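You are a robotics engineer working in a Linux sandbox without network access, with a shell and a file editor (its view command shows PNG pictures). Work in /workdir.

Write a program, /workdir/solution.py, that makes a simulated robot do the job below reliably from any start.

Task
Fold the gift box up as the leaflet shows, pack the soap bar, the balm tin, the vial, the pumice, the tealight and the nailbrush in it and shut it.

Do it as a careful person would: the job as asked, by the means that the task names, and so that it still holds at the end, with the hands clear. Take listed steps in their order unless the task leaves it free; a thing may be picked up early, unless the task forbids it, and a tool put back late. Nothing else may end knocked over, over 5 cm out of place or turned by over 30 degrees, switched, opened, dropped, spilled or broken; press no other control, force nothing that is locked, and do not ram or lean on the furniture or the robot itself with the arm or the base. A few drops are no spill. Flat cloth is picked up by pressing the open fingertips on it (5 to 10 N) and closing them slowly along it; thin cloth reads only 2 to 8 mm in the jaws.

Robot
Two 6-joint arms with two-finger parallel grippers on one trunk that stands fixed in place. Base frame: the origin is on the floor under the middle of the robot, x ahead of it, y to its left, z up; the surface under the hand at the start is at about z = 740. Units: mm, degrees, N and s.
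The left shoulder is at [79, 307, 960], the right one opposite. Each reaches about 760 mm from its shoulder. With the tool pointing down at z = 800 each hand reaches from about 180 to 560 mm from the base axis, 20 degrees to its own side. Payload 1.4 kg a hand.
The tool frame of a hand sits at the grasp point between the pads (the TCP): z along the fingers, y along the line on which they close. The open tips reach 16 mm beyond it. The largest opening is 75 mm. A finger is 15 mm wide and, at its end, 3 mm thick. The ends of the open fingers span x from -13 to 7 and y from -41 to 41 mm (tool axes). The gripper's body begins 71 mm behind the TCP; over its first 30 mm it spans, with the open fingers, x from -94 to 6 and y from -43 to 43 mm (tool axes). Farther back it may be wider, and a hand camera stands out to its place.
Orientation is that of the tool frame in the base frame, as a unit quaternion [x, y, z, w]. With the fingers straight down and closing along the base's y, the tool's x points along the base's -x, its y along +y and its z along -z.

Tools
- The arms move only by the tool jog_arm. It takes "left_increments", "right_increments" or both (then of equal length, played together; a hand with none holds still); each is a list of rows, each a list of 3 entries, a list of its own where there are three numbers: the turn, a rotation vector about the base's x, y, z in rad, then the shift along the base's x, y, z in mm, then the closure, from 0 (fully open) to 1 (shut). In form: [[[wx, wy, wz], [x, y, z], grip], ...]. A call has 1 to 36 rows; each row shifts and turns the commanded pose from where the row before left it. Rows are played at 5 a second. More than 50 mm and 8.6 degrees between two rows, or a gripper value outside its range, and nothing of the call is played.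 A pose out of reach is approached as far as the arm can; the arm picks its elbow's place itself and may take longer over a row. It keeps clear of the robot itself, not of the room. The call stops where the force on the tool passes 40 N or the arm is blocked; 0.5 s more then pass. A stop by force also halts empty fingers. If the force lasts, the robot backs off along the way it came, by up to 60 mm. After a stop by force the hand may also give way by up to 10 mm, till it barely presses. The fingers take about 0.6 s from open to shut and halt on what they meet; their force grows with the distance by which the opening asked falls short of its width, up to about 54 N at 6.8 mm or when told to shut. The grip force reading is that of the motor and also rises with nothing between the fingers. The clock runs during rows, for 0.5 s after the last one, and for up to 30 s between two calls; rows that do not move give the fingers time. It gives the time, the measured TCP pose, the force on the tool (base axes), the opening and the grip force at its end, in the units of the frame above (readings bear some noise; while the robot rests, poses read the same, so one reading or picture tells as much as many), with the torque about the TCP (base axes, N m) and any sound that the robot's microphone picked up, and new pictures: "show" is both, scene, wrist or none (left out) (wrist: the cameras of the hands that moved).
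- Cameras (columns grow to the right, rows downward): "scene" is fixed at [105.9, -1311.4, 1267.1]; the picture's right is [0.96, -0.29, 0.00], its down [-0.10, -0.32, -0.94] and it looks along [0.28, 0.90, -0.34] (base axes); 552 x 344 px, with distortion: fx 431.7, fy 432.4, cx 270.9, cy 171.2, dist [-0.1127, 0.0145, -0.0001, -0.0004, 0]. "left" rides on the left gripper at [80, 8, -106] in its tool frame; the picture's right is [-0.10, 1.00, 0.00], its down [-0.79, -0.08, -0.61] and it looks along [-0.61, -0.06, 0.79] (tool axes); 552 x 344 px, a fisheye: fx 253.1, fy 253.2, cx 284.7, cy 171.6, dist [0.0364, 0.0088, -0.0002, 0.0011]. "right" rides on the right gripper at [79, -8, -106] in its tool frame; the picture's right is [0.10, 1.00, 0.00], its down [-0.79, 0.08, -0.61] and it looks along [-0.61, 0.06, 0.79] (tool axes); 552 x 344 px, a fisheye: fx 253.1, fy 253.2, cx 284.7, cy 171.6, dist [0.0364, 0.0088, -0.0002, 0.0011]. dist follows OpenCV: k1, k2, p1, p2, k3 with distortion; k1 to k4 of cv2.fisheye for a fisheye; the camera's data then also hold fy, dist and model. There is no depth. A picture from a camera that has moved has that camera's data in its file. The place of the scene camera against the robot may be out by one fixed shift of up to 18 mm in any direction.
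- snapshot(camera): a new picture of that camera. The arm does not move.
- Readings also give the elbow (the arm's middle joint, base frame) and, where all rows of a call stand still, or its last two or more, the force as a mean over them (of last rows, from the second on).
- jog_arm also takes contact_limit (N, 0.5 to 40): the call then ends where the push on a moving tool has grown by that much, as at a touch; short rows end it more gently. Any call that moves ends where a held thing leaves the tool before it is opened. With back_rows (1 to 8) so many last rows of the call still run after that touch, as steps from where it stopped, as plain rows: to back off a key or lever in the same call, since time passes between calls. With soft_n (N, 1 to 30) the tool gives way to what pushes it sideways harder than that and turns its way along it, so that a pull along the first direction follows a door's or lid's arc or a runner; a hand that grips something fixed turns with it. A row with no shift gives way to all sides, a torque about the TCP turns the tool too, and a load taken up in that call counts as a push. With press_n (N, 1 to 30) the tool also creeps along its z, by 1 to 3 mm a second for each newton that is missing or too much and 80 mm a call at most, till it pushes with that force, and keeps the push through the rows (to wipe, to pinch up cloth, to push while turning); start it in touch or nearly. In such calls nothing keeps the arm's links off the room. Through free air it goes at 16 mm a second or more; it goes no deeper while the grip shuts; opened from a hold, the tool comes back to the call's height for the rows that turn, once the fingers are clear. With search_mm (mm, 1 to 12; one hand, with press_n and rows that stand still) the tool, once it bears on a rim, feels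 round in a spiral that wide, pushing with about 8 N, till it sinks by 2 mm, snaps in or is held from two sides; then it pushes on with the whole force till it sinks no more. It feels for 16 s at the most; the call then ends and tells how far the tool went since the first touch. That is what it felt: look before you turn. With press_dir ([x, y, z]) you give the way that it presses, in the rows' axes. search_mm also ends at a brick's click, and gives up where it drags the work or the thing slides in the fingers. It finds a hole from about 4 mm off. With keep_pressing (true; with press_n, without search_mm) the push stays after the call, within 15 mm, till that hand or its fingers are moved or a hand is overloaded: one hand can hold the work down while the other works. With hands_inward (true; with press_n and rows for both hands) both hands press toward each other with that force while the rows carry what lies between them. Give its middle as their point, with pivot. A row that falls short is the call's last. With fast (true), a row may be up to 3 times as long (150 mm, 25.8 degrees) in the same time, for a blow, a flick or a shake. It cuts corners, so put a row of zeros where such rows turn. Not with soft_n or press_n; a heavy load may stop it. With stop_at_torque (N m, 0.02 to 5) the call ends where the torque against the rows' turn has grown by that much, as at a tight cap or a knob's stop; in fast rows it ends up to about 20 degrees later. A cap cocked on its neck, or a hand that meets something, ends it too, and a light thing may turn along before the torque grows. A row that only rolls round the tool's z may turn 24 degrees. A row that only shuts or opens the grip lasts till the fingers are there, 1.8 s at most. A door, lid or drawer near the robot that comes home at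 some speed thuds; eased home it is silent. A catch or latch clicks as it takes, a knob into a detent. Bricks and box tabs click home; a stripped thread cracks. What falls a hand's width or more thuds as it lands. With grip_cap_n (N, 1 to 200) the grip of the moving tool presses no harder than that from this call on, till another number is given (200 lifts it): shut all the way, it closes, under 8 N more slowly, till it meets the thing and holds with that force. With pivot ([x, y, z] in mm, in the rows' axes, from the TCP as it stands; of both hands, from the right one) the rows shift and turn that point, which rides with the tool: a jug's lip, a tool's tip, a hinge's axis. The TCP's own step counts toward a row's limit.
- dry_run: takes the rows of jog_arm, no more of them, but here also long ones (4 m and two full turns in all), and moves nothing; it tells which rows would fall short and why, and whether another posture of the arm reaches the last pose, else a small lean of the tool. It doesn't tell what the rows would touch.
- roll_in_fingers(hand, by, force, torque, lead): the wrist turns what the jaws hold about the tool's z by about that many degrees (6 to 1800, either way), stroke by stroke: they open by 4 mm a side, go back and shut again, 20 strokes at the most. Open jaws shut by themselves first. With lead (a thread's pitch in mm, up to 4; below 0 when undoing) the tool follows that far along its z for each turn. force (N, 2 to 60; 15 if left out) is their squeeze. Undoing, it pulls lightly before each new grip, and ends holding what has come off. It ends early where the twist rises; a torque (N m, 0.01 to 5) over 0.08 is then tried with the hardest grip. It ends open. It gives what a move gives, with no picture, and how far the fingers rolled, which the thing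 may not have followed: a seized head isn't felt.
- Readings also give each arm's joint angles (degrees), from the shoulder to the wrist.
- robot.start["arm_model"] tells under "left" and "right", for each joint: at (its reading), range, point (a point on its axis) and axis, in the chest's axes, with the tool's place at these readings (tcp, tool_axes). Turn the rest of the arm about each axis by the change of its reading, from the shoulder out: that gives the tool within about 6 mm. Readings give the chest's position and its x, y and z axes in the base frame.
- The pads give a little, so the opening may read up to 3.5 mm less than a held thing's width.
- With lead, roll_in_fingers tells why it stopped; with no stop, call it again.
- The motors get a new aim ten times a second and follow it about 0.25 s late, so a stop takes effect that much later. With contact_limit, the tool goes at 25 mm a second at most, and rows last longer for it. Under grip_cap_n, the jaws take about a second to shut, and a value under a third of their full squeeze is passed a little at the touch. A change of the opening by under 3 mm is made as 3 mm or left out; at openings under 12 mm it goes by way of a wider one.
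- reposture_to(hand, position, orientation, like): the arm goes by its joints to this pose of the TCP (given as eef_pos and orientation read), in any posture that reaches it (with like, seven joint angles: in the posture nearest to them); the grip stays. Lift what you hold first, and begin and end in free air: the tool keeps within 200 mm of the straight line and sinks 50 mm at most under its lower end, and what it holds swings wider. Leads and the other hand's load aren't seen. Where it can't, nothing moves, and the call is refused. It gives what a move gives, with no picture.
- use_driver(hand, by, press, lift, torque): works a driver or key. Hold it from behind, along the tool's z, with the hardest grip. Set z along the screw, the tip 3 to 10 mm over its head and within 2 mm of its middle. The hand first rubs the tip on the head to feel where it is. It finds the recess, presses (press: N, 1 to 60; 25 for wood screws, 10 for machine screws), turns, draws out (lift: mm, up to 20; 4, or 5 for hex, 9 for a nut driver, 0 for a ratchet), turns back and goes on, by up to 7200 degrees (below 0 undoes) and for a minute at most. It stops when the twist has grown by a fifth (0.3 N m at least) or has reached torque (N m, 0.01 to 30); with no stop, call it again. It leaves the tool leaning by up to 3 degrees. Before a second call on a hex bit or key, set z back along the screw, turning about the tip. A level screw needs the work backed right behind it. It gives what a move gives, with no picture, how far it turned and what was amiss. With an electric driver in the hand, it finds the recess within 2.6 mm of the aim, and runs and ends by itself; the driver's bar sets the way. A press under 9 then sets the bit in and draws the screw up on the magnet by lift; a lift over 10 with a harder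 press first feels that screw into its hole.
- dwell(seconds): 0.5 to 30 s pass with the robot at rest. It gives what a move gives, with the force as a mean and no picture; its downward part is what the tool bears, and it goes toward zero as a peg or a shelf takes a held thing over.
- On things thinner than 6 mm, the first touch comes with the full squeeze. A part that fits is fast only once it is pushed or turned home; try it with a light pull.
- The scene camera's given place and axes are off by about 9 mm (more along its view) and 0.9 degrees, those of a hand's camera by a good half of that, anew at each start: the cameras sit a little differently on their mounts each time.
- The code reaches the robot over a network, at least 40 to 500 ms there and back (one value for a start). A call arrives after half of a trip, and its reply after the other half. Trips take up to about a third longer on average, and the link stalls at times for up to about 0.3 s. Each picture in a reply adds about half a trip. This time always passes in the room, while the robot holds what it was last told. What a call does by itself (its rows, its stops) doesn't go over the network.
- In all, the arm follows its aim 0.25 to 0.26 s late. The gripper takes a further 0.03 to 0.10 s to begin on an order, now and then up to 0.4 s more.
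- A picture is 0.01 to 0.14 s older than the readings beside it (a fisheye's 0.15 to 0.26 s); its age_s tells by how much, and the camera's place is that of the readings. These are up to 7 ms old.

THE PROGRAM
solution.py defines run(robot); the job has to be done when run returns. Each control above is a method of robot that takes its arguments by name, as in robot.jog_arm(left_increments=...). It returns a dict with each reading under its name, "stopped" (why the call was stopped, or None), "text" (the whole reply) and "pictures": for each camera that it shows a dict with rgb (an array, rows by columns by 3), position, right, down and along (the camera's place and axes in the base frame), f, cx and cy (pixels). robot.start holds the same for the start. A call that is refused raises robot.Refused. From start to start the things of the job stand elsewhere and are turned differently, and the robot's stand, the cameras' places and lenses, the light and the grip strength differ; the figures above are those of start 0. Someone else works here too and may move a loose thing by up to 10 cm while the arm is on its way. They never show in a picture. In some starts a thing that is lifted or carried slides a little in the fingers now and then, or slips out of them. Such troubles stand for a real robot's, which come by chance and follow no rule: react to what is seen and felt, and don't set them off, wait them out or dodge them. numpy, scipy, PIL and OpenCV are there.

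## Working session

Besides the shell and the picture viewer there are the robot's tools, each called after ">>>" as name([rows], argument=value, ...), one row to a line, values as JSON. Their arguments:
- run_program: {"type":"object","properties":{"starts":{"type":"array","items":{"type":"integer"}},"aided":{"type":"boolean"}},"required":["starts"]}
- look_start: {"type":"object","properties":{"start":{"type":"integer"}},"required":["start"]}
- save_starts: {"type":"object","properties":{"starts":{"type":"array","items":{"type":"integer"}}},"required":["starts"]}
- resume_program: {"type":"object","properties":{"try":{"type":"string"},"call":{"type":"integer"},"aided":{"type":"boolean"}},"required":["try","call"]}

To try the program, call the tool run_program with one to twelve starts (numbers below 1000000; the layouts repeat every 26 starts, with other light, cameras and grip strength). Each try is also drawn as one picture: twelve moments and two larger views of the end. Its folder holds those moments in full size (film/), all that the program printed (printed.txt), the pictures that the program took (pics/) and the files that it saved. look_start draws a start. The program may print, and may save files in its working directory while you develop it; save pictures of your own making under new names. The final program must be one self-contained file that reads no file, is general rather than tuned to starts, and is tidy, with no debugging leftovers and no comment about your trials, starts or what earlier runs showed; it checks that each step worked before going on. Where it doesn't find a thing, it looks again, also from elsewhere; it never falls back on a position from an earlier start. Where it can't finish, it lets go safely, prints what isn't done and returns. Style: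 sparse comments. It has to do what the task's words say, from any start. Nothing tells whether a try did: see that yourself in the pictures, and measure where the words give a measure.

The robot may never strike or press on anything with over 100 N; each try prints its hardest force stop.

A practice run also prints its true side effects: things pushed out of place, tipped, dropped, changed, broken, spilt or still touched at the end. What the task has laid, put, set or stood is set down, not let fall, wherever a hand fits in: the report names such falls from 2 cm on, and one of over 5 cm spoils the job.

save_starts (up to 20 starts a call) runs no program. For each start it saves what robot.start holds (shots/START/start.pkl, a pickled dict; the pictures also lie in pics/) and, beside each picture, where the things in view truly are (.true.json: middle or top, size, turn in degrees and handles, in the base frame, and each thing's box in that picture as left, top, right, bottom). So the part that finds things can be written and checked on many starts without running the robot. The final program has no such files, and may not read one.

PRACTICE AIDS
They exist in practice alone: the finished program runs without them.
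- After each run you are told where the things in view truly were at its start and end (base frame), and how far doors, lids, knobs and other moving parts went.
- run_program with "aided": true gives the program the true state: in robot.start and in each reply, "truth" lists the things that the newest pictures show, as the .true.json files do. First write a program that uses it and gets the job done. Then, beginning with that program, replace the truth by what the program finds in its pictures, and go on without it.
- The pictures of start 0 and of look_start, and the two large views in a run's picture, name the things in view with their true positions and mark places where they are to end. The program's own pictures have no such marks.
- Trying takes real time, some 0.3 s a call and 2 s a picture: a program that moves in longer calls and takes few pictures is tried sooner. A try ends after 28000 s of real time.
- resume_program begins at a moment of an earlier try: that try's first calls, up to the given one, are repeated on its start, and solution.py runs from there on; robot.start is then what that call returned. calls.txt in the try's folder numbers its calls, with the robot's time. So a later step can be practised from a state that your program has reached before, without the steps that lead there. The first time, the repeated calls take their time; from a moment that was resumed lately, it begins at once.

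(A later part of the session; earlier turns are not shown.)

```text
truly, at the end (base frame, mm): gift box middle [344.0, -3.0, 741.0], turned -90.0 degrees; soap bar middle [313.0, 0.0, 752.0], turned 180.0 degrees; gift box inside top [346.0, -3.0, 743.0], turned -90.0 degrees; balm tin middle [373.0, 58.0, 752.0], turned -154.0 degrees; vial middle [314.0, 54.0, 752.0], turned 179.0 degrees; pumice middle [371.0, -8.0, 752.0], turned -179.0 degrees; tealight middle [374.0, -64.0, 751.0], turned -23.0 degrees; nailbrush middle [316.0, -62.0, 752.0], turned -180.0 degrees; brush board middle [443.0, -377.0, 744.0], turned -113.0 degrees; soap board middle [473.0, 259.0, 744.0], turned 126.0 degrees; yellow t-shirt middle [492.0, 531.0, 773.0], its own corners (two of the hem, then the upper outer ends) [[507.0, 575.0, 741.0], [512.0, 520.0, 741.0], [511.0, 432.0, 741.0], [441.0, 576.0, 741.0]], the middle of its top edge [490.0, 501.0, 797.0], 19% lying open; gift box right side middle [344.0, -110.0, 766.0], turned to 89.6 degrees (shut 90.0, open 0.0); gift box right lid wing middle [346.0, -106.0, 768.0], turned to 87.9 degrees (shut 90.0, open 0.0); gift box left side middle [344.0, 104.0, 766.0], turned to 89.6 degrees (shut 90.0, open 0.0); gift box left lid wing middle [346.0, 100.0, 768.0], turned to 87.9 degrees (shut 90.0, open 0.0); gift box right front ear middle [270.0, -80.0, 766.0], turned to 89.6 degrees (shut 90.0, open 0.0)
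truly, parts that move: gift box right side turns from 90 (shut) to 0 (open) degrees: 0 at the start, 0 to 148.6 on the way, 89.6 at the end; gift box right front ear turns from 90 (shut) to 0 (open) degrees: -0 at the start, -35.1 to 146.2 on the way, 89.6 at the end; gift box right back ear turns from 90 (shut) to 0 (open) degrees: 0 at the start, -35 to 153.4 on the way, 92 at the end; gift box front wall turns from 90 (shut) to 0 (open) degrees: -0 at the start, -0 to 90.7 on the way, 89.5 at the end; gift box back wall turns from 90 (shut) to 0 (open) degrees: -0 at the start, -0.4 to 90.5 on the way, 90.5 at the end; gift box wall top turns from 90 (shut) to 0 (open) degrees: -0 at the start, -0 to 98.4 on the way, 83 at the end; gift box inner wall turns from 90 (shut) to 0 (open) degrees: -0 at the start, -0 to 109.8 on the way, 96.1 at the end; gift box left front ear turns from 90 (shut) to 0 (open) degrees: -0 at the start, -25.6 to 146.5 on the way, 89.6 at the end
0:c55t96 1:c104t219 2:c220t489 3:c235t526 4:c267t591 5:c281t628 6:c311t702 7:c361t837 8:c385t910 9:c529t1195 10:c557t1270

start 111: the program ran to its end; ended at 1236 s after 547 calls; force stops 0; side effects: none; picture: runs/071_start111/film.png
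truly, at the start (base frame, mm): gift box middle [330.0, 44.0, 741.0], turned -113.0 degrees; soap bar middle [400.0, 270.0, 757.0], turned -53.0 degrees; gift box inside top [332.0, 43.0, 743.0], turned -113.0 degrees; balm tin middle [471.0, 317.0, 757.0], turned -67.0 degrees; vial middle [542.0, 364.0, 757.0], turned -60.0 degrees; pumice middle [387.0, -276.0, 757.0], turned 61.0 degrees; tealight middle [466.0, -307.0, 756.0], turned 69.0 degrees; nailbrush middle [545.0, -338.0, 757.0], turned 75.0 degrees; gift box right back ear middle [373.0, -116.0, 741.0], turned to 0.0 degrees (shut 90.0, open 0.0); gift box right side middle [280.0, -77.0, 741.0], turned to 0.0 degrees (shut 90.0, open 0.0); gift box right lid wing middle [469.0, -145.0, 741.0], turned to 0.0 degrees (shut 90.0, open 0.0); gift box right front ear middle [186.0, -38.0, 741.0], turned to -0.0 degrees (shut 90.0, open 0.0); gift box back wall middle [424.0, 5.0, 741.0], turned to -0.0 degrees (shut 90.0, open 0.0); gift box lid middle [513.0, -32.0, 741.0], turned to 0.0 degrees (shut 90.0, open 0.0); gift box front wall middle [237.0, 83.0, 741.0], turned to -0.0 degrees (shut 90.0, open 0.0); brush board middle [466.0, -307.0, 744.0], turned 69.0 degrees
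truly, at the end (base frame, mm): gift box middle [346.0, -4.0, 741.0], turned -92.0 degrees; soap bar middle [315.0, 2.0, 752.0], turned -2.0 degrees; gift box inside top [348.0, -4.0, 743.0], turned -92.0 degrees; balm tin middle [309.0, 66.0, 752.0], turned 8.0 degrees; vial middle [371.0, 56.0, 752.0], turned 178.0 degrees; pumice middle [379.0, -7.0, 752.0], turned -2.0 degrees; tealight middle [304.0, -65.0, 751.0], turned -179.0 degrees; nailbrush middle [364.0, -66.0, 752.0], turned -1.0 degrees; brush board middle [466.0, -307.0, 744.0], turned 69.0 degrees; soap board middle [471.0, 317.0, 744.0], turned -57.0 degrees; gift box right side middle [343.0, -110.0, 766.0], turned to 89.5 degrees (shut 90.0, open 0.0); gift box right lid wing middle [346.0, -106.0, 768.0], turned to 87.9 degrees (shut 90.0, open 0.0); gift box left side middle [350.0, 103.0, 766.0], turned to 89.5 degrees (shut 90.0, open 0.0); gift box left lid wing middle [352.0, 99.0, 768.0], turned to 87.9 degrees (shut 90.0, open 0.0); yellow t-shirt middle [492.0, 581.0, 773.0], its own corners (two of the hem, then the upper outer ends) [[507.0, 625.0, 741.0], [512.0, 570.0, 741.0], [511.0, 482.0, 741.0], [441.0, 626.0, 741.0]], the middle of its top edge [490.0, 551.0, 797.0], 19% lying open; muslin middle [505.0, -553.0, 754.0], its own corners [[494.0, -483.0, 741.0], [440.0, -528.0, 741.0], [534.0, -591.0, 767.0], [579.0, -521.0, 741.0]], 22% lying open
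truly, parts that move: gift box right back ear turns from 90 (shut) to 0 (open) degrees: 0 at the start, -31.7 to 153.2 on the way, 90 at the end; gift box right side turns from 90 (shut) to 0 (open) degrees: 0 at the start, 0 to 147.7 on the way, 89.5 at the end; gift box right lid wing turns from 90 (shut) to 0 (open) degrees: 0 at the start, 0 to 144.7 on the way, 87.9 at the end; gift box right front ear turns from 90 (shut) to 0 (open) degrees: -0 at the start, -31.7 to 147.2 on the way, 89.6 at the end; gift box back wall turns from 90 (shut) to 0 (open) degrees: -0 at the start, -0.2 to 90.5 on the way, 90.5 at the end; gift box lid turns from 90 (shut) to 0 (open) degrees: 0 at the start, -0.5 to 92.2 on the way, 92.2 at the end; gift box front wall turns from 90 (shut) to 0 (open) degrees: -0 at the start, -0 to 90.6 on the way, 89.4 at the end; gift box left front ear turns from 90 (shut) to 0 (open) degrees: -0 at the start, -69.6 to 148 on the way, 89.6 at the end
0:c55t92 1:c103t220 2:c211t485 3:c226t524 4:c259t591 5:c275t629 6:c311t712 7:c346t814 8:c368t876 9:c516t1157 10:c546t1232

start 113: the program ran to its end; ended at 1483 s after 600 calls; force stops 0; side effects: none; picture: runs/071_start113/film.png
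truly, at the start (base frame, mm): gift box middle [317.0, -169.0, 741.0], turned -99.0 degrees; soap bar middle [358.0, 175.0, 757.0], turned -107.0 degrees; gift box inside top [318.0, -169.0, 743.0], turned -99.0 degrees; balm tin middle [437.0, 144.0, 757.0], turned -121.0 degrees; vial middle [515.0, 113.0, 757.0], turned -114.0 degrees; pumice middle [521.0, -443.0, 757.0], turned -82.0 degrees; tealight middle [440.0, -466.0, 756.0], turned -74.0 degrees; nailbrush middle [358.0, -489.0, 757.0], turned -68.0 degrees; gift box left front ear middle [236.0, -23.0, 741.0], turned to -0.0 degrees (shut 90.0, open 0.0); gift box left side middle [337.0, -39.0, 741.0], turned to 0.0 degrees (shut 90.0, open 0.0); gift box front wall middle [217.0, -153.0, 741.0], turned to -0.0 degrees (shut 90.0, open 0.0); gift box wall top middle [189.0, -149.0, 741.0], turned to -0.0 degrees (shut 90.0, open 0.0); gift box inner wall middle [162.0, -145.0, 741.0], turned to -0.0 degrees (shut 90.0, open 0.0); gift box left back ear middle [436.0, -55.0, 741.0], turned to 0.0 degrees (shut 90.0, open 0.0); soap board middle [437.0, 144.0, 744.0], turned -111.0 degrees; gift box back wall middle [417.0, -184.0, 741.0], turned to -0.0 degrees (shut 90.0, open 0.0)
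truly, at the end (base frame, mm): gift box middle [336.0, -33.0, 741.0], turned -88.0 degrees; soap bar middle [301.0, -25.0, 752.0], turned -179.0 degrees; gift box inside top [338.0, -33.0, 743.0], turned -88.0 degrees; balm tin middle [365.0, 29.0, 752.0], turned -157.0 degrees; vial middle [516.0, 113.0, 757.0], turned -114.0 degrees; pumice middle [362.0, -34.0, 752.0], turned -179.0 degrees; tealight middle [366.0, -91.0, 751.0], turned 46.0 degrees; nailbrush middle [309.0, -95.0, 752.0], turned 2.0 degrees; yellow t-shirt middle [492.0, 431.0, 773.0], its own corners (two of the hem, then the upper outer ends) [[507.0, 475.0, 741.0], [511.0, 420.0, 741.0], [511.0, 332.0, 741.0], [440.0, 476.0, 741.0]], the middle of its top edge [490.0, 401.0, 797.0], 19% lying open; brush board middle [439.0, -466.0, 744.0], turned -74.0 degrees; gift box right lid wing middle [496.0, -132.0, 835.0], turned to 84.7 degrees (shut 90.0, open 0.0); gift box right side middle [339.0, -140.0, 766.0], turned to 89.2 degrees (shut 90.0, open 0.0); soap board middle [437.0, 144.0, 744.0], turned -111.0 degrees; gift box right front ear middle [265.0, -112.0, 766.0], turned to 89.6 degrees (shut 90.0, open 0.0); gift box left lid wing middle [490.0, 75.0, 835.0], turned to 84.6 degrees (shut 90.0, open 0.0); gift box right back ear middle [412.0, -110.0, 766.0], turned to 87.9 degrees (shut 90.0, open 0.0)
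truly, parts that move: gift box left front ear turns from 90 (shut) to 0 (open) degrees: -0 at the start, -31.9 to 146.5 on the way, 89.6 at the end; gift box left side turns from 90 (shut) to 0 (open) degrees: 0 at the start, 0 to 147.8 on the way, 89.2 at the end; gift box front wall turns from 90 (shut) to 0 (open) degrees: -0 at the start, -0 to 90.5 on the way, 89.4 at the end; gift box wall top turns from 90 (shut) to 0 (open) degrees: -0 at the start, -0 to 98 on the way, 89.1 at the end; gift box inner wall turns from 90 (shut) to 0 (open) degrees: -0 at the start, -0 to 108.5 on the way, 90.1 at the end; gift box left back ear turns from 90 (shut) to 0 (open) degrees: 0 at the start, -31.8 to 153.1 on the way, 90 at the end; gift box back wall turns from 90 (shut) to 0 (open) degrees: -0 at the start, -0.2 to 41.2 on the way, 33.5 at the end; gift box right front ear turns from 90 (shut) to 0 (open) degrees: -0 at the start, -45 to 146.8 on the way, 89.6 at the end
FAILED at 9 Trouble('it did not come out as it should')
0:c55t107 1:c104t236 2:c206t502 3:c235t578 4:c268t657 5:c284t702 6:c336t847 7:c390t995 8:c415t1072

start 133: the program ran to its end; ended at 567 s after 229 calls; force stops 0; side effects: none; picture: runs/071_start133/film.png
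truly, at the start (base frame, mm): gift box middle [342.0, 39.0, 741.0], turned -69.0 degrees; soap bar middle [406.0, 335.0, 757.0], turned -89.0 degrees; gift box inside top [344.0, 39.0, 743.0], turned -69.0 degrees; balm tin middle [491.0, 331.0, 757.0], turned -103.0 degrees; vial middle [575.0, 326.0, 757.0], turned -96.0 degrees; pumice middle [570.0, -266.0, 757.0], turned -106.0 degrees; tealight middle [486.0, -255.0, 756.0], turned -98.0 degrees; nailbrush middle [402.0, -243.0, 757.0], turned -92.0 degrees; gift box right front ear middle [295.0, -121.0, 741.0], turned to -0.0 degrees (shut 90.0, open 0.0); gift box right side middle [390.0, -83.0, 741.0], turned to 0.0 degrees (shut 90.0, open 0.0); gift box front wall middle [248.0, 2.0, 741.0], turned to -0.0 degrees (shut 90.0, open 0.0); gift box wall top middle [222.0, -8.0, 741.0], turned to -0.0 degrees (shut 90.0, open 0.0); gift box inner wall middle [197.0, -18.0, 741.0], turned to -0.0 degrees (shut 90.0, open 0.0); yellow t-shirt middle [492.0, 631.0, 773.0], its own corners (two of the hem, then the upper outer ends) [[507.0, 675.0, 741.0], [512.0, 620.0, 741.0], [511.0, 532.0, 741.0], [441.0, 676.0, 741.0]], the middle of its top edge [490.0, 601.0, 797.0], 19% lying open; gift box right back ear middle [484.0, -46.0, 741.0], turned to 0.0 degrees (shut 90.0, open 0.0); gift box back wall middle [437.0, 76.0, 741.0], turned to -0.0 degrees (shut 90.0, open 0.0)
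truly, at the end (base frame, mm): gift box middle [345.0, 1.0, 742.0], turned -90.0 degrees; soap bar middle [406.0, 335.0, 757.0], turned -89.0 degrees; gift box inside top [347.0, 1.0, 743.0], turned -90.0 degrees; balm tin middle [491.0, 331.0, 757.0], turned -103.0 degrees; vial middle [575.0, 326.0, 757.0], turned -96.0 degrees; pumice middle [570.0, -266.0, 757.0], turned -106.0 degrees; tealight middle [486.0, -255.0, 756.0], turned -98.0 degrees; nailbrush middle [402.0, -243.0, 757.0], turned -92.0 degrees; soap board middle [491.0, 331.0, 744.0], turned -93.0 degrees; brush board middle [486.0, -255.0, 744.0], turned -98.0 degrees; muslin middle [505.0, -503.0, 754.0], its own corners [[494.0, -433.0, 741.0], [440.0, -478.0, 741.0], [534.0, -541.0, 767.0], [579.0, -471.0, 741.0]], 22% lying open; gift box right side middle [345.0, -107.0, 766.0], turned to 86.8 degrees (shut 90.0, open 0.0); gift box left side middle [345.0, 108.0, 766.0], turned to 88.4 degrees (shut 90.0, open 0.0); gift box right front ear middle [269.0, -78.0, 768.0], turned to 84.8 degrees (shut 90.0, open 0.0); gift box right back ear middle [419.0, -80.0, 767.0], turned to 88.9 degrees (shut 90.0, open 0.0); gift box left front ear middle [270.0, 79.0, 767.0], turned to 85.2 degrees (shut 90.0, open 0.0)
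truly, parts that move: gift box right front ear turns from 90 (shut) to 0 (open) degrees: -0 at the start, -29.3 to 146.6 on the way, 84.8 at the end; gift box right side turns from 90 (shut) to 0 (open) degrees: 0 at the start, 0 to 147.2 on the way, 86.8 at the end; gift box front wall turns from 90 (shut) to 0 (open) degrees: -0 at the start, -0 to 74.1 on the way, 39.9 at the end; gift box wall top turns from 90 (shut) to 0 (open) degrees: -0 at the start, -0 to 1.4 on the way, 1.3 at the end; gift box inner wall turns from 90 (shut) to 0 (open) degrees: -0 at the start, -0 to 0.2 on the way, 0.2 at the end; gift box right back ear turns from 90 (shut) to 0 (open) degrees: 0 at the start, -29.2 to 152.2 on the way, 88.9 at the end; gift box back wall turns from 90 (shut) to 0 (open) degrees: -0 at the start, -0.4 to 0.1 on the way, -0 at the end; gift box left side turns from 90 (shut) to 0 (open) degrees: 0 at the start, 0 to 156 on the way, 88.4 at the end
  c216 TROUBLE the left hand finds no clear way
  c219 TROUBLE the left hand finds no clear way
  c222 TROUBLE the left hand finds no clear way
  c225 TROUBLE the left hand finds no clear way
FAILED at 4 Trouble('the left hand finds no clear way')
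0:c58t105 1:c106t221 2:c201t443 3:c216t483

start 128: the program ran to its end; ended at 1377 s after 602 calls; force stops 0; side effects: none; picture: runs/071_start128/film.png
truly, at the start (base frame, mm): gift box middle [333.0, -167.0, 741.0], turned -103.0 degrees; soap bar middle [578.0, 200.0, 757.0], turned 114.0 degrees; gift box inside top [335.0, -167.0, 743.0], turned -103.0 degrees; balm tin middle [498.0, 171.0, 757.0], turned 100.0 degrees; vial middle [418.0, 143.0, 757.0], turned 107.0 degrees; pumice middle [519.0, -537.0, 757.0], turned -144.0 degrees; tealight middle [459.0, -476.0, 756.0], turned -136.0 degrees; nailbrush middle [400.0, -415.0, 757.0], turned -130.0 degrees; yellow t-shirt middle [492.0, 431.0, 773.0], its own corners (two of the hem, then the upper outer ends) [[507.0, 475.0, 741.0], [511.0, 420.0, 741.0], [511.0, 332.0, 741.0], [440.0, 476.0, 741.0]], the middle of its top edge [490.0, 401.0, 797.0], 19% lying open; soap board middle [498.0, 171.0, 744.0], turned 110.0 degrees; gift box right front ear middle [203.0, -271.0, 741.0], turned to -0.0 degrees (shut 90.0, open 0.0); gift box right side middle [303.0, -294.0, 741.0], turned to 0.0 degrees (shut 90.0, open 0.0); brush board middle [459.0, -476.0, 744.0], turned -136.0 degrees; gift box right back ear middle [401.0, -317.0, 741.0], turned to 0.0 degrees (shut 90.0, open 0.0)
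truly, at the end (base frame, mm): gift box middle [336.0, -45.0, 741.0], turned -92.0 degrees; soap bar middle [309.0, -49.0, 752.0], turned 179.0 degrees; gift box inside top [337.0, -45.0, 743.0], turned -92.0 degrees; balm tin middle [371.0, 14.0, 752.0], turned -118.0 degrees; vial middle [310.0, 16.0, 752.0], turned 175.0 degrees; pumice middle [365.0, -53.0, 752.0], turned 179.0 degrees; tealight middle [366.0, -109.0, 751.0], turned -18.0 degrees; nailbrush middle [308.0, -106.0, 752.0], turned 177.0 degrees; yellow t-shirt middle [492.0, 431.0, 773.0], its own corners (two of the hem, then the upper outer ends) [[507.0, 475.0, 741.0], [511.0, 420.0, 741.0], [511.0, 332.0, 741.0], [440.0, 476.0, 741.0]], the middle of its top edge [490.0, 401.0, 797.0], 19% lying open; brush board middle [459.0, -476.0, 744.0], turned -136.0 degrees; gift box right side middle [331.0, -152.0, 766.0], turned to 89.5 degrees (shut 90.0, open 0.0); gift box right lid wing middle [334.0, -148.0, 768.0], turned to 87.9 degrees (shut 90.0, open 0.0); gift box right back ear middle [406.0, -127.0, 766.0], turned to 90.0 degrees (shut 90.0, open 0.0); gift box right front ear middle [259.0, -119.0, 766.0], turned to 89.6 degrees (shut 90.0, open 0.0); soap board middle [498.0, 171.0, 744.0], turned 110.0 degrees; gift box lid middle [340.0, -45.0, 787.0], turned to 92.2 degrees (shut 90.0, open 0.0)
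truly, parts that move: gift box right front ear turns from 90 (shut) to 0 (open) degrees: -0 at the start, -57.3 to 147.4 on the way, 89.6 at the end; gift box right side turns from 90 (shut) to 0 (open) degrees: 0 at the start, 0 to 154.5 on the way, 89.5 at the end; gift box right back ear turns from 90 (shut) to 0 (open) degrees: 0 at the start, -57.3 to 154.1 on the way, 90 at the end; gift box left front ear turns from 90 (shut) to 0 (open) degrees: -0 at the start, -28.9 to 146.7 on the way, 89.6 at the end; gift box left side turns from 90 (shut) to 0 (open) degrees: 0 at the start, 0 to 147.1 on the way, 89.2 at the end; gift box left back ear turns from 90 (shut) to 0 (open) degrees: 0 at the start, -28.9 to 154.8 on the way, 90 at the end; gift box wall top turns from 90 (shut) to 0 (open) degrees: -0 at the start, -0 to 98.3 on the way, 88 at the end; gift box front wall turns from 90 (shut) to 0 (open) degrees: -0 at the start, -0 to 90.6 on the way, 89.4 at the end
0:c55t98 1:c103t220 2:c217t496 3:c232t534 4:c264t605 5:c280t645 6:c315t729 7:c368t866 8:c394t941 9:c574t1304 10:c601t1373

start 123: the program ran to its end; ended at 1349 s after 577 calls; force stops 0; side effects: none; picture: runs/071_start123/film.png
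truly, at the start (base frame, mm): gift box middle [340.0, 47.0, 741.0], turned -87.0 degrees; soap bar middle [338.0, 305.0, 757.0], turned -76.0 degrees; gift box inside top [342.0, 47.0, 743.0], turned -87.0 degrees; balm tin middle [421.0, 320.0, 757.0], turned -90.0 degrees; vial middle [504.0, 335.0, 757.0], turned -83.0 degrees; pumice middle [472.0, -416.0, 757.0], turned 176.0 degrees; tealight middle [465.0, -332.0, 756.0], turned -176.0 degrees; nailbrush middle [459.0, -247.0, 757.0], turned -170.0 degrees; gift box right side middle [347.0, -84.0, 741.0], turned to 0.0 degrees (shut 90.0, open 0.0); gift box right back ear middle [448.0, -79.0, 741.0], turned to 0.0 degrees (shut 90.0, open 0.0); gift box right front ear middle [245.0, -89.0, 741.0], turned to -0.0 degrees (shut 90.0, open 0.0); gift box left side middle [334.0, 178.0, 741.0], turned to 0.0 degrees (shut 90.0, open 0.0); gift box left front ear middle [232.0, 172.0, 741.0], turned to -0.0 degrees (shut 90.0, open 0.0); gift box front wall middle [239.0, 42.0, 741.0], turned to -0.0 degrees (shut 90.0, open 0.0); gift box wall top middle [211.0, 40.0, 741.0], turned to -0.0 degrees (shut 90.0, open 0.0); gift box left back ear middle [435.0, 182.0, 741.0], turned to 0.0 degrees (shut 90.0, open 0.0)
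truly, at the end (base frame, mm): gift box inside top [345.0, 5.0, 743.0], turned -90.0 degrees; soap board middle [421.0, 320.0, 744.0], turned -80.0 degrees; brush board middle [465.0, -332.0, 744.0], turned -176.0 degrees; gift box left side middle [342.0, 111.0, 766.0], turned to 89.5 degrees (shut 90.0, open 0.0); gift box left lid wing middle [345.0, 107.0, 769.0], turned to 87.9 degrees (shut 90.0, open 0.0); gift box right side middle [344.0, -102.0, 766.0], turned to 89.5 degrees (shut 90.0, open 0.0); gift box right lid wing middle [347.0, -98.0, 769.0], turned to 87.9 degrees (shut 90.0, open 0.0); yellow t-shirt middle [492.0, 581.0, 773.0], its own corners (two of the hem, then the upper outer ends) [[507.0, 625.0, 741.0], [512.0, 570.0, 741.0], [511.0, 482.0, 741.0], [441.0, 626.0, 741.0]], the middle of its top edge [490.0, 551.0, 797.0], 19% lying open; muslin middle [505.0, -553.0, 754.0], its own corners [[494.0, -483.0, 741.0], [440.0, -528.0, 741.0], [534.0, -591.0, 767.0], [579.0, -521.0, 741.0]], 22% lying open; gift box right front ear middle [270.0, -73.0, 766.0], turned to 89.6 degrees (shut 90.0, open 0.0); gift box lid middle [348.0, 5.0, 787.0], turned to 92.4 degrees (shut 90.0, open 0.0); gift box wall top middle [270.0, 4.0, 790.0], turned to 90.8 degrees (shut 90.0, open 0.0)
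truly, parts that move: gift box right side turns from 90 (shut) to 0 (open) degrees: 0 at the start, 0 to 148.1 on the way, 89.5 at the end; gift box right back ear turns from 90 (shut) to 0 (open) degrees: 0 at the start, -33.2 to 149.4 on the way, 88.7 at the end; gift box right front ear turns from 90 (shut) to 0 (open) degrees: -0 at the start, -33.2 to 146.9 on the way, 89.6 at the end; gift box left side turns from 90 (shut) to 0 (open) degrees: 0 at the start, 0 to 147.6 on the way, 89.5 at the end; gift box left front ear turns from 90 (shut) to 0 (open) degrees: -0 at the start, -31.4 to 147 on the way, 89.6 at the end; gift box front wall turns from 90 (shut) to 0 (open) degrees: -0 at the start, -0 to 90.6 on the way, 89.4 at the end; gift box wall top turns from 90 (shut) to 0 (open) degrees: -0 at the start, -0 to 98.4 on the way, 90.8 at the end; gift box left back ear turns from 90 (shut) to 0 (open) degrees: 0 at the start, -31.3 to 145.8 on the way, 89.7 at the end
  c326 TROUBLE the right hand does not feel the card between its fingers
  c449 TROUBLE the right hand does not feel the pumice between its fingers
0:c55t97 1:c102t217 2:c230t525 3:c245t564 4:c277t632 5:c291t670 6:c317t745 7:c367t891 8:c390t954 9:c549t1274 10:c576t1344

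start 28: the program ran to its end; ended at 1435 s after 632 calls; force stops 0; side effects: none; picture: runs/071_start28/film.png
truly, at the start (base frame, mm): gift box middle [376.0, -50.0, 741.0], turned -102.0 degrees; soap bar middle [376.0, 200.0, 757.0], turned -36.0 degrees; gift box inside top [377.0, -50.0, 743.0], turned -102.0 degrees; balm tin middle [430.0, 266.0, 757.0], turned -50.0 degrees; vial middle [485.0, 331.0, 757.0], turned -43.0 degrees; pumice middle [357.0, -364.0, 757.0], turned 76.0 degrees; tealight middle [442.0, -373.0, 756.0], turned 84.0 degrees; nailbrush middle [526.0, -381.0, 757.0], turned 90.0 degrees; gift box right side middle [349.0, -178.0, 741.0], turned to 0.0 degrees (shut 90.0, open 0.0); yellow t-shirt middle [492.0, 531.0, 773.0], its own corners (two of the hem, then the upper outer ends) [[507.0, 575.0, 741.0], [512.0, 520.0, 741.0], [511.0, 432.0, 741.0], [441.0, 576.0, 741.0]], the middle of its top edge [490.0, 501.0, 797.0], 19% lying open; gift box right back ear middle [448.0, -198.0, 741.0], turned to 0.0 degrees (shut 90.0, open 0.0); gift box right front ear middle [249.0, -157.0, 741.0], turned to -0.0 degrees (shut 90.0, open 0.0); gift box back wall middle [475.0, -70.0, 741.0], turned to -0.0 degrees (shut 90.0, open 0.0); gift box front wall middle [276.0, -29.0, 741.0], turned to -0.0 degrees (shut 90.0, open 0.0); gift box wall top middle [249.0, -24.0, 741.0], turned to -0.0 degrees (shut 90.0, open 0.0); gift box right lid wing middle [548.0, -208.0, 741.0], turned to 0.0 degrees (shut 90.0, open 0.0)
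truly, at the end (base frame, mm): gift box inside top [336.0, 4.0, 743.0], turned -89.0 degrees; brush board middle [442.0, -373.0, 744.0], turned 84.0 degrees; soap board middle [430.0, 266.0, 744.0], turned -40.0 degrees; yellow t-shirt middle [492.0, 531.0, 773.0], its own corners (two of the hem, then the upper outer ends) [[507.0, 575.0, 741.0], [512.0, 520.0, 741.0], [511.0, 432.0, 741.0], [441.0, 576.0, 741.0]], the middle of its top edge [490.0, 501.0, 797.0], 19% lying open; gift box left side middle [333.0, 111.0, 766.0], turned to 89.5 degrees (shut 90.0, open 0.0); gift box left lid wing middle [335.0, 107.0, 768.0], turned to 87.9 degrees (shut 90.0, open 0.0); gift box right side middle [335.0, -103.0, 766.0], turned to 89.5 degrees (shut 90.0, open 0.0); gift box right lid wing middle [337.0, -99.0, 768.0], turned to 87.9 degrees (shut 90.0, open 0.0); gift box right front ear middle [261.0, -74.0, 766.0], turned to 89.6 degrees (shut 90.0, open 0.0); muslin middle [505.0, -603.0, 754.0], its own corners [[494.0, -533.0, 741.0], [440.0, -578.0, 741.0], [534.0, -641.0, 767.0], [579.0, -571.0, 741.0]], 22% lying open; gift box lid middle [338.0, 4.0, 787.0], turned to 92.2 degrees (shut 90.0, open 0.0); gift box wall top middle [260.0, 3.0, 791.0], turned to 85.0 degrees (shut 90.0, open 0.0)
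truly, parts that move: gift box right side turns from 90 (shut) to 0 (open) degrees: 0 at the start, 0 to 158.2 on the way, 89.5 at the end; gift box right back ear turns from 90 (shut) to 0 (open) degrees: 0 at the start, -69.7 to 150.3 on the way, 87.8 at the end; gift box right front ear turns from 90 (shut) to 0 (open) degrees: -0 at the start, -69.7 to 146 on the way, 89.6 at the end; gift box back wall turns from 90 (shut) to 0 (open) degrees: -0 at the start, -0.3 to 90.5 on the way, 90.5 at the end; gift box front wall turns from 90 (shut) to 0 (open) degrees: -0 at the start, -0 to 90.6 on the way, 89.4 at the end; gift box wall top turns from 90 (shut) to 0 (open) degrees: -0 at the start, -0 to 98.4 on the way, 85 at the end; gift box right lid wing turns from 90 (shut) to 0 (open) degrees: 0 at the start, 0 to 145.6 on the way, 87.9 at the end; gift box left front ear turns from 90 (shut) to 0 (open) degrees: -0 at the start, -28.2 to 146.9 on the way, 89.6 at the end
0:c82t148 1:c140t287 2:c248t540 3:c263t579 4:c296t650 5:c318t703 6:c355t799 7:c398t922 8:c421t987 9:c602t1359 10:c631t1431

start 104: the program ran to its end; ended at 1787 s after 818 calls; force stops 0; side effects: none; picture: runs/071_start104/film.png
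truly, at the start (base frame, mm): gift box middle [391.0, -101.0, 741.0], turned -90.0 degrees; soap bar middle [638.0, 149.0, 757.0], turned 87.0 degrees; gift box inside top [393.0, -101.0, 743.0], turned -90.0 degrees; balm tin middle [553.0, 159.0, 757.0], turned 73.0 degrees; vial middle [469.0, 170.0, 757.0], turned 80.0 degrees; pumice middle [527.0, -402.0, 757.0], turned -39.0 degrees; tealight middle [483.0, -475.0, 756.0], turned -31.0 degrees; nailbrush middle [439.0, -548.0, 757.0], turned -25.0 degrees; yellow t-shirt middle [542.0, 431.0, 773.0], its own corners (two of the hem, then the upper outer ends) [[557.0, 475.0, 741.0], [561.0, 420.0, 741.0], [561.0, 332.0, 741.0], [491.0, 476.0, 741.0]], the middle of its top edge [540.0, 401.0, 797.0], 19% lying open; brush board middle [483.0, -475.0, 744.0], turned -31.0 degrees; gift box right front ear middle [288.0, -231.0, 741.0], turned to -0.0 degrees (shut 90.0, open 0.0); soap board middle [553.0, 159.0, 744.0], turned 83.0 degrees; gift box left front ear middle [290.0, 31.0, 741.0], turned to -0.0 degrees (shut 90.0, open 0.0); gift box right side middle [390.0, -232.0, 741.0], turned to 0.0 degrees (shut 90.0, open 0.0); gift box left side middle [392.0, 31.0, 741.0], turned to 0.0 degrees (shut 90.0, open 0.0)
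truly, at the end (base frame, mm): gift box middle [259.0, -6.0, 741.0], turned -94.0 degrees; soap bar middle [231.0, 0.0, 752.0], turned 178.0 degrees; gift box inside top [261.0, -6.0, 743.0], turned -94.0 degrees; balm tin middle [296.0, 52.0, 752.0], turned 99.0 degrees; vial middle [238.0, 60.0, 752.0], turned -9.0 degrees; pumice middle [297.0, -13.0, 752.0], turned -2.0 degrees; tealight middle [293.0, -72.0, 751.0], turned 86.0 degrees; nailbrush middle [229.0, -66.0, 752.0], turned -3.0 degrees; gift box right lid wing middle [375.0, -120.0, 852.0], turned to 78.3 degrees (shut 90.0, open 0.0); gift box left lid wing middle [390.0, 89.0, 852.0], turned to 84.2 degrees (shut 90.0, open 0.0); yellow t-shirt middle [542.0, 431.0, 773.0], its own corners (two of the hem, then the upper outer ends) [[557.0, 475.0, 741.0], [561.0, 420.0, 741.0], [561.0, 332.0, 741.0], [491.0, 476.0, 741.0]], the middle of its top edge [540.0, 401.0, 797.0], 19% lying open; brush board middle [483.0, -475.0, 744.0], turned -31.0 degrees; gift box lid flap middle [410.0, -17.0, 920.0], turned to 75.0 degrees (shut 90.0, open 0.0); gift box left side middle [267.0, 101.0, 766.0], turned to 89.2 degrees (shut 90.0, open 0.0); gift box right side middle [251.0, -113.0, 766.0], turned to 89.2 degrees (shut 90.0, open 0.0); gift box right back ear middle [328.0, -91.0, 766.0], turned to 86.9 degrees (shut 90.0, open 0.0)
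truly, parts that move: gift box right front ear turns from 90 (shut) to 0 (open) degrees: -0 at the start, -59.5 to 148.1 on the way, 89.6 at the end; gift box left front ear turns from 90 (shut) to 0 (open) degrees: -0 at the start, -28.7 to 147.4 on the way, 89.6 at the end; gift box right side turns from 90 (shut) to 0 (open) degrees: 0 at the start, 0 to 155.3 on the way, 89.2 at the end; gift box left side turns from 90 (shut) to 0 (open) degrees: 0 at the start, 0 to 147.1 on the way, 89.2 at the end; gift box wall top turns from 90 (shut) to 0 (open) degrees: -0 at the start, -0 to 98.3 on the way, 89.2 at the end; gift box front wall turns from 90 (shut) to 0 (open) degrees: -0 at the start, -0 to 90.6 on the way, 89.4 at the end; gift box inner wall turns from 90 (shut) to 0 (open) degrees: -0 at the start, -0 to 108.7 on the way, 89.9 at the end; gift box left back ear turns from 90 (shut) to 0 (open) degrees: 0 at the start, -28.7 to 152.2 on the way, 89 at the end
  c316 TROUBLE the left hand does not feel the card between its fingers
  c348 TROUBLE the box does not look as it should
  c383 TROUBLE the right hand does not feel the card between its fingers
  c456 TROUBLE the left hand does not feel the card between its fingers
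  c668 TROUBLE the left hand does not feel the soap bar between its fingers
  c683 TROUBLE the left hand does not feel the soap bar between its fingers
  c770 TROUBLE the flap catches on the front wall
  c781 TROUBLE the left hand has no room for its next move
  c809 TROUBLE there is no place on the table where the hands have room
  c814 TROUBLE there is no place on the table where the hands have room
FAILED at 10 Trouble('there is no place on the table where the hands have room')
0:c55t96 1:c104t215 2:c206t452 3:c221t491 4:c254t561 5:c271t601 6:c307t691 7:c446t997 8:c509t1140 9:c736t1561

start 120: the program ran to its end; ended at 1618 s after 756 calls; force stops 0; side effects: none; picture: runs/071_start120/film.png
truly, at the start (base frame, mm): gift box middle [340.0, -57.0, 741.0], turned -94.0 degrees; soap bar middle [382.0, 328.0, 757.0], turned -130.0 degrees; gift box inside top [341.0, -57.0, 743.0], turned -94.0 degrees; balm tin middle [443.0, 269.0, 757.0], turned -144.0 degrees; vial middle [503.0, 210.0, 757.0], turned -137.0 degrees; pumice middle [396.0, -337.0, 757.0], turned 94.0 degrees; tealight middle [479.0, -319.0, 756.0], turned 102.0 degrees; nailbrush middle [562.0, -301.0, 757.0], turned 108.0 degrees; gift box left side middle [349.0, 74.0, 741.0], turned to 0.0 degrees (shut 90.0, open 0.0); gift box left front ear middle [247.0, 81.0, 741.0], turned to -0.0 degrees (shut 90.0, open 0.0); muslin middle [505.0, -603.0, 754.0], its own corners [[494.0, -533.0, 741.0], [440.0, -578.0, 741.0], [534.0, -641.0, 767.0], [579.0, -571.0, 741.0]], 22% lying open; gift box left back ear middle [449.0, 67.0, 741.0], turned to 0.0 degrees (shut 90.0, open 0.0); gift box front wall middle [239.0, -50.0, 741.0], turned to -0.0 degrees (shut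 90.0, open 0.0); soap board middle [443.0, 269.0, 744.0], turned -134.0 degrees; gift box wall top middle [211.0, -48.0, 741.0], turned to -0.0 degrees (shut 90.0, open 0.0); gift box inner wall middle [184.0, -46.0, 741.0], turned to -0.0 degrees (shut 90.0, open 0.0)
truly, at the end (base frame, mm): gift box middle [278.0, 1.0, 741.0], turned -84.0 degrees; soap bar middle [248.0, 4.0, 752.0], turned -175.0 degrees; gift box inside top [280.0, 1.0, 743.0], turned -84.0 degrees; balm tin middle [309.0, 67.0, 752.0], turned -24.0 degrees; vial middle [248.0, 63.0, 752.0], turned -178.0 degrees; pumice middle [313.0, 1.0, 752.0], turned 6.0 degrees; tealight middle [247.0, -66.0, 751.0], turned -161.0 degrees; nailbrush middle [311.0, -62.0, 752.0], turned -174.0 degrees; gift box left lid wing middle [378.0, 116.0, 853.0], turned to 85.2 degrees (shut 90.0, open 0.0); soap board middle [443.0, 269.0, 744.0], turned -134.0 degrees; brush board middle [479.0, -319.0, 744.0], turned 102.0 degrees; gift box right lid wing middle [400.0, -91.0, 853.0], turned to 83.9 degrees (shut 90.0, open 0.0); yellow t-shirt middle [492.0, 531.0, 773.0], its own corners (two of the hem, then the upper outer ends) [[507.0, 575.0, 741.0], [512.0, 520.0, 741.0], [511.0, 432.0, 741.0], [441.0, 576.0, 741.0]], the middle of its top edge [490.0, 501.0, 797.0], 19% lying open; gift box lid flap middle [405.0, 14.0, 924.0], turned to 75.9 degrees (shut 90.0, open 0.0); gift box left side middle [267.0, 107.0, 766.0], turned to 89.0 degrees (shut 90.0, open 0.0); gift box right side middle [290.0, -105.0, 766.0], turned to 89.0 degrees (shut 90.0, open 0.0)
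truly, parts that move: gift box left side turns from 90 (shut) to 0 (open) degrees: 0 at the start, 0 to 148.6 on the way, 89 at the end; gift box left front ear turns from 90 (shut) to 0 (open) degrees: -0 at the start, -35.4 to 146.5 on the way, 89.6 at the end; gift box left back ear turns from 90 (shut) to 0 (open) degrees: 0 at the start, -35.3 to 148.7 on the way, 88 at the end; gift box front wall turns from 90 (shut) to 0 (open) degrees: -0 at the start, -0 to 90.6 on the way, 89.4 at the end; gift box wall top turns from 90 (shut) to 0 (open) degrees: -0 at the start, -0 to 98.3 on the way, 86.8 at the end; gift box inner wall turns from 90 (shut) to 0 (open) degrees: -0 at the start, -0 to 110.5 on the way, 92.3 at the end; gift box right side turns from 90 (shut) to 0 (open) degrees: 0 at the start, 0 to 147.4 on the way, 89 at the end; gift box right front ear turns from 90 (shut) to 0 (open) degrees: -0 at the start, -30.5 to 146.6 on the way, 89.6 at the end
  c346 TROUBLE the right hand does not feel the card between its fingers
  c363 TROUBLE the right hand does not feel the card between its fingers
  c651 TROUBLE the flap catches on the front wall
  c706 TROUBLE the flap catches on the front wall
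  c755 TROUBLE the left hand has no room for its next move
FAILED at 10 Trouble('the left hand has no room for its next move')
0:c55t96 1:c104t214 2:c218t480 3:c235t518 4:c268t584 5:c284t623 6:c320t704 7:c423t942 8:c449t1014 9:c621t1330

start 115: the program ran to its end; ended at 1476 s after 581 calls; force stops 0; side effects: none; picture: runs/071_start115/film.png
truly, at the start (base frame, mm): gift box middle [430.0, -66.0, 741.0], turned -105.0 degrees; soap bar middle [539.0, 185.0, 757.0], turned 95.0 degrees; gift box inside top [432.0, -67.0, 743.0], turned -105.0 degrees; balm tin middle [454.0, 184.0, 757.0], turned 81.0 degrees; vial middle [370.0, 183.0, 757.0], turned 88.0 degrees; pumice middle [585.0, -356.0, 757.0], turned -56.0 degrees; tealight middle [522.0, -413.0, 756.0], turned -48.0 degrees; nailbrush middle [459.0, -470.0, 757.0], turned -42.0 degrees; yellow t-shirt middle [542.0, 481.0, 773.0], its own corners (two of the hem, then the upper outer ends) [[557.0, 525.0, 741.0], [562.0, 470.0, 741.0], [561.0, 382.0, 741.0], [491.0, 526.0, 741.0]], the middle of its top edge [540.0, 451.0, 797.0], 19% lying open; soap board middle [454.0, 184.0, 744.0], turned 91.0 degrees; brush board middle [522.0, -413.0, 744.0], turned -48.0 degrees; gift box left front ear middle [364.0, 87.0, 741.0], turned to -0.0 degrees (shut 90.0, open 0.0); gift box right front ear middle [298.0, -167.0, 741.0], turned to -0.0 degrees (shut 90.0, open 0.0); gift box right side middle [397.0, -193.0, 741.0], turned to 0.0 degrees (shut 90.0, open 0.0); muslin middle [554.0, -653.0, 754.0], its own corners [[544.0, -583.0, 741.0], [490.0, -628.0, 741.0], [584.0, -691.0, 767.0], [629.0, -621.0, 741.0]], 22% lying open; gift box left side middle [464.0, 61.0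, 741.0], turned to 0.0 degrees (shut 90.0, open 0.0)
truly, at the end (base frame, mm): gift box middle [314.0, -2.0, 741.0], turned -92.0 degrees; soap bar middle [283.0, 6.0, 752.0], turned 177.0 degrees; gift box inside top [315.0, -2.0, 743.0], turned -92.0 degrees; balm tin middle [351.0, 58.0, 752.0], turned -166.0 degrees; vial middle [297.0, 52.0, 752.0], turned 178.0 degrees; pumice middle [349.0, -12.0, 752.0], turned -3.0 degrees; tealight middle [352.0, -68.0, 751.0], turned 71.0 degrees; nailbrush middle [291.0, -61.0, 752.0], turned -2.0 degrees; brush board middle [522.0, -413.0, 744.0], turned -48.0 degrees; gift box right lid wing middle [313.0, -105.0, 770.0], turned to 87.8 degrees (shut 90.0, open 0.0); gift box right side middle [310.0, -108.0, 766.0], turned to 89.4 degrees (shut 90.0, open 0.0); yellow t-shirt middle [542.0, 481.0, 773.0], its own corners (two of the hem, then the upper outer ends) [[557.0, 525.0, 741.0], [562.0, 470.0, 741.0], [561.0, 382.0, 741.0], [491.0, 526.0, 741.0]], the middle of its top edge [540.0, 451.0, 797.0], 19% lying open; soap board middle [455.0, 184.0, 744.0], turned 91.0 degrees; gift box left lid wing middle [321.0, 101.0, 770.0], turned to 87.8 degrees (shut 90.0, open 0.0); gift box left side middle [318.0, 105.0, 766.0], turned to 89.4 degrees (shut 90.0, open 0.0); gift box right back ear middle [384.0, -84.0, 766.0], turned to 89.5 degrees (shut 90.0, open 0.0)
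truly, parts that move: gift box left front ear turns from 90 (shut) to 0 (open) degrees: -0 at the start, -27 to 147.4 on the way, 89.6 at the end; gift box right front ear turns from 90 (shut) to 0 (open) degrees: -0 at the start, -29 to 147 on the way, 89.6 at the end; gift box right side turns from 90 (shut) to 0 (open) degrees: 0 at the start, 0 to 147.1 on the way, 89.4 at the end; gift box left side turns from 90 (shut) to 0 (open) degrees: 0 at the start, 0 to 145.9 on the way, 89.4 at the end; gift box inner wall turns from 90 (shut) to 0 (open) degrees: -0 at the start, -0 to 108.9 on the way, 88 at the end; gift box wall top turns from 90 (shut) to 0 (open) degrees: -0 at the start, -0 to 98.4 on the way, 91.2 at the end; gift box front wall turns from 90 (shut) to 0 (open) degrees: -0 at the start, -0 to 90.6 on the way, 89.4 at the end; gift box right back ear turns from 90 (shut) to 0 (open) degrees: 0 at the start, -29 to 154 on the way, 89.5 at the end
  c322 TROUBLE the right hand does not feel the card between its fingers
0:c55t112 1:c103t243 2:c218t546 3:c233t587 4:c266t667 5:c281t709 6:c312t801 7:c378t989 8:c400t1056 9:c550t1386 10:c580t1471
```

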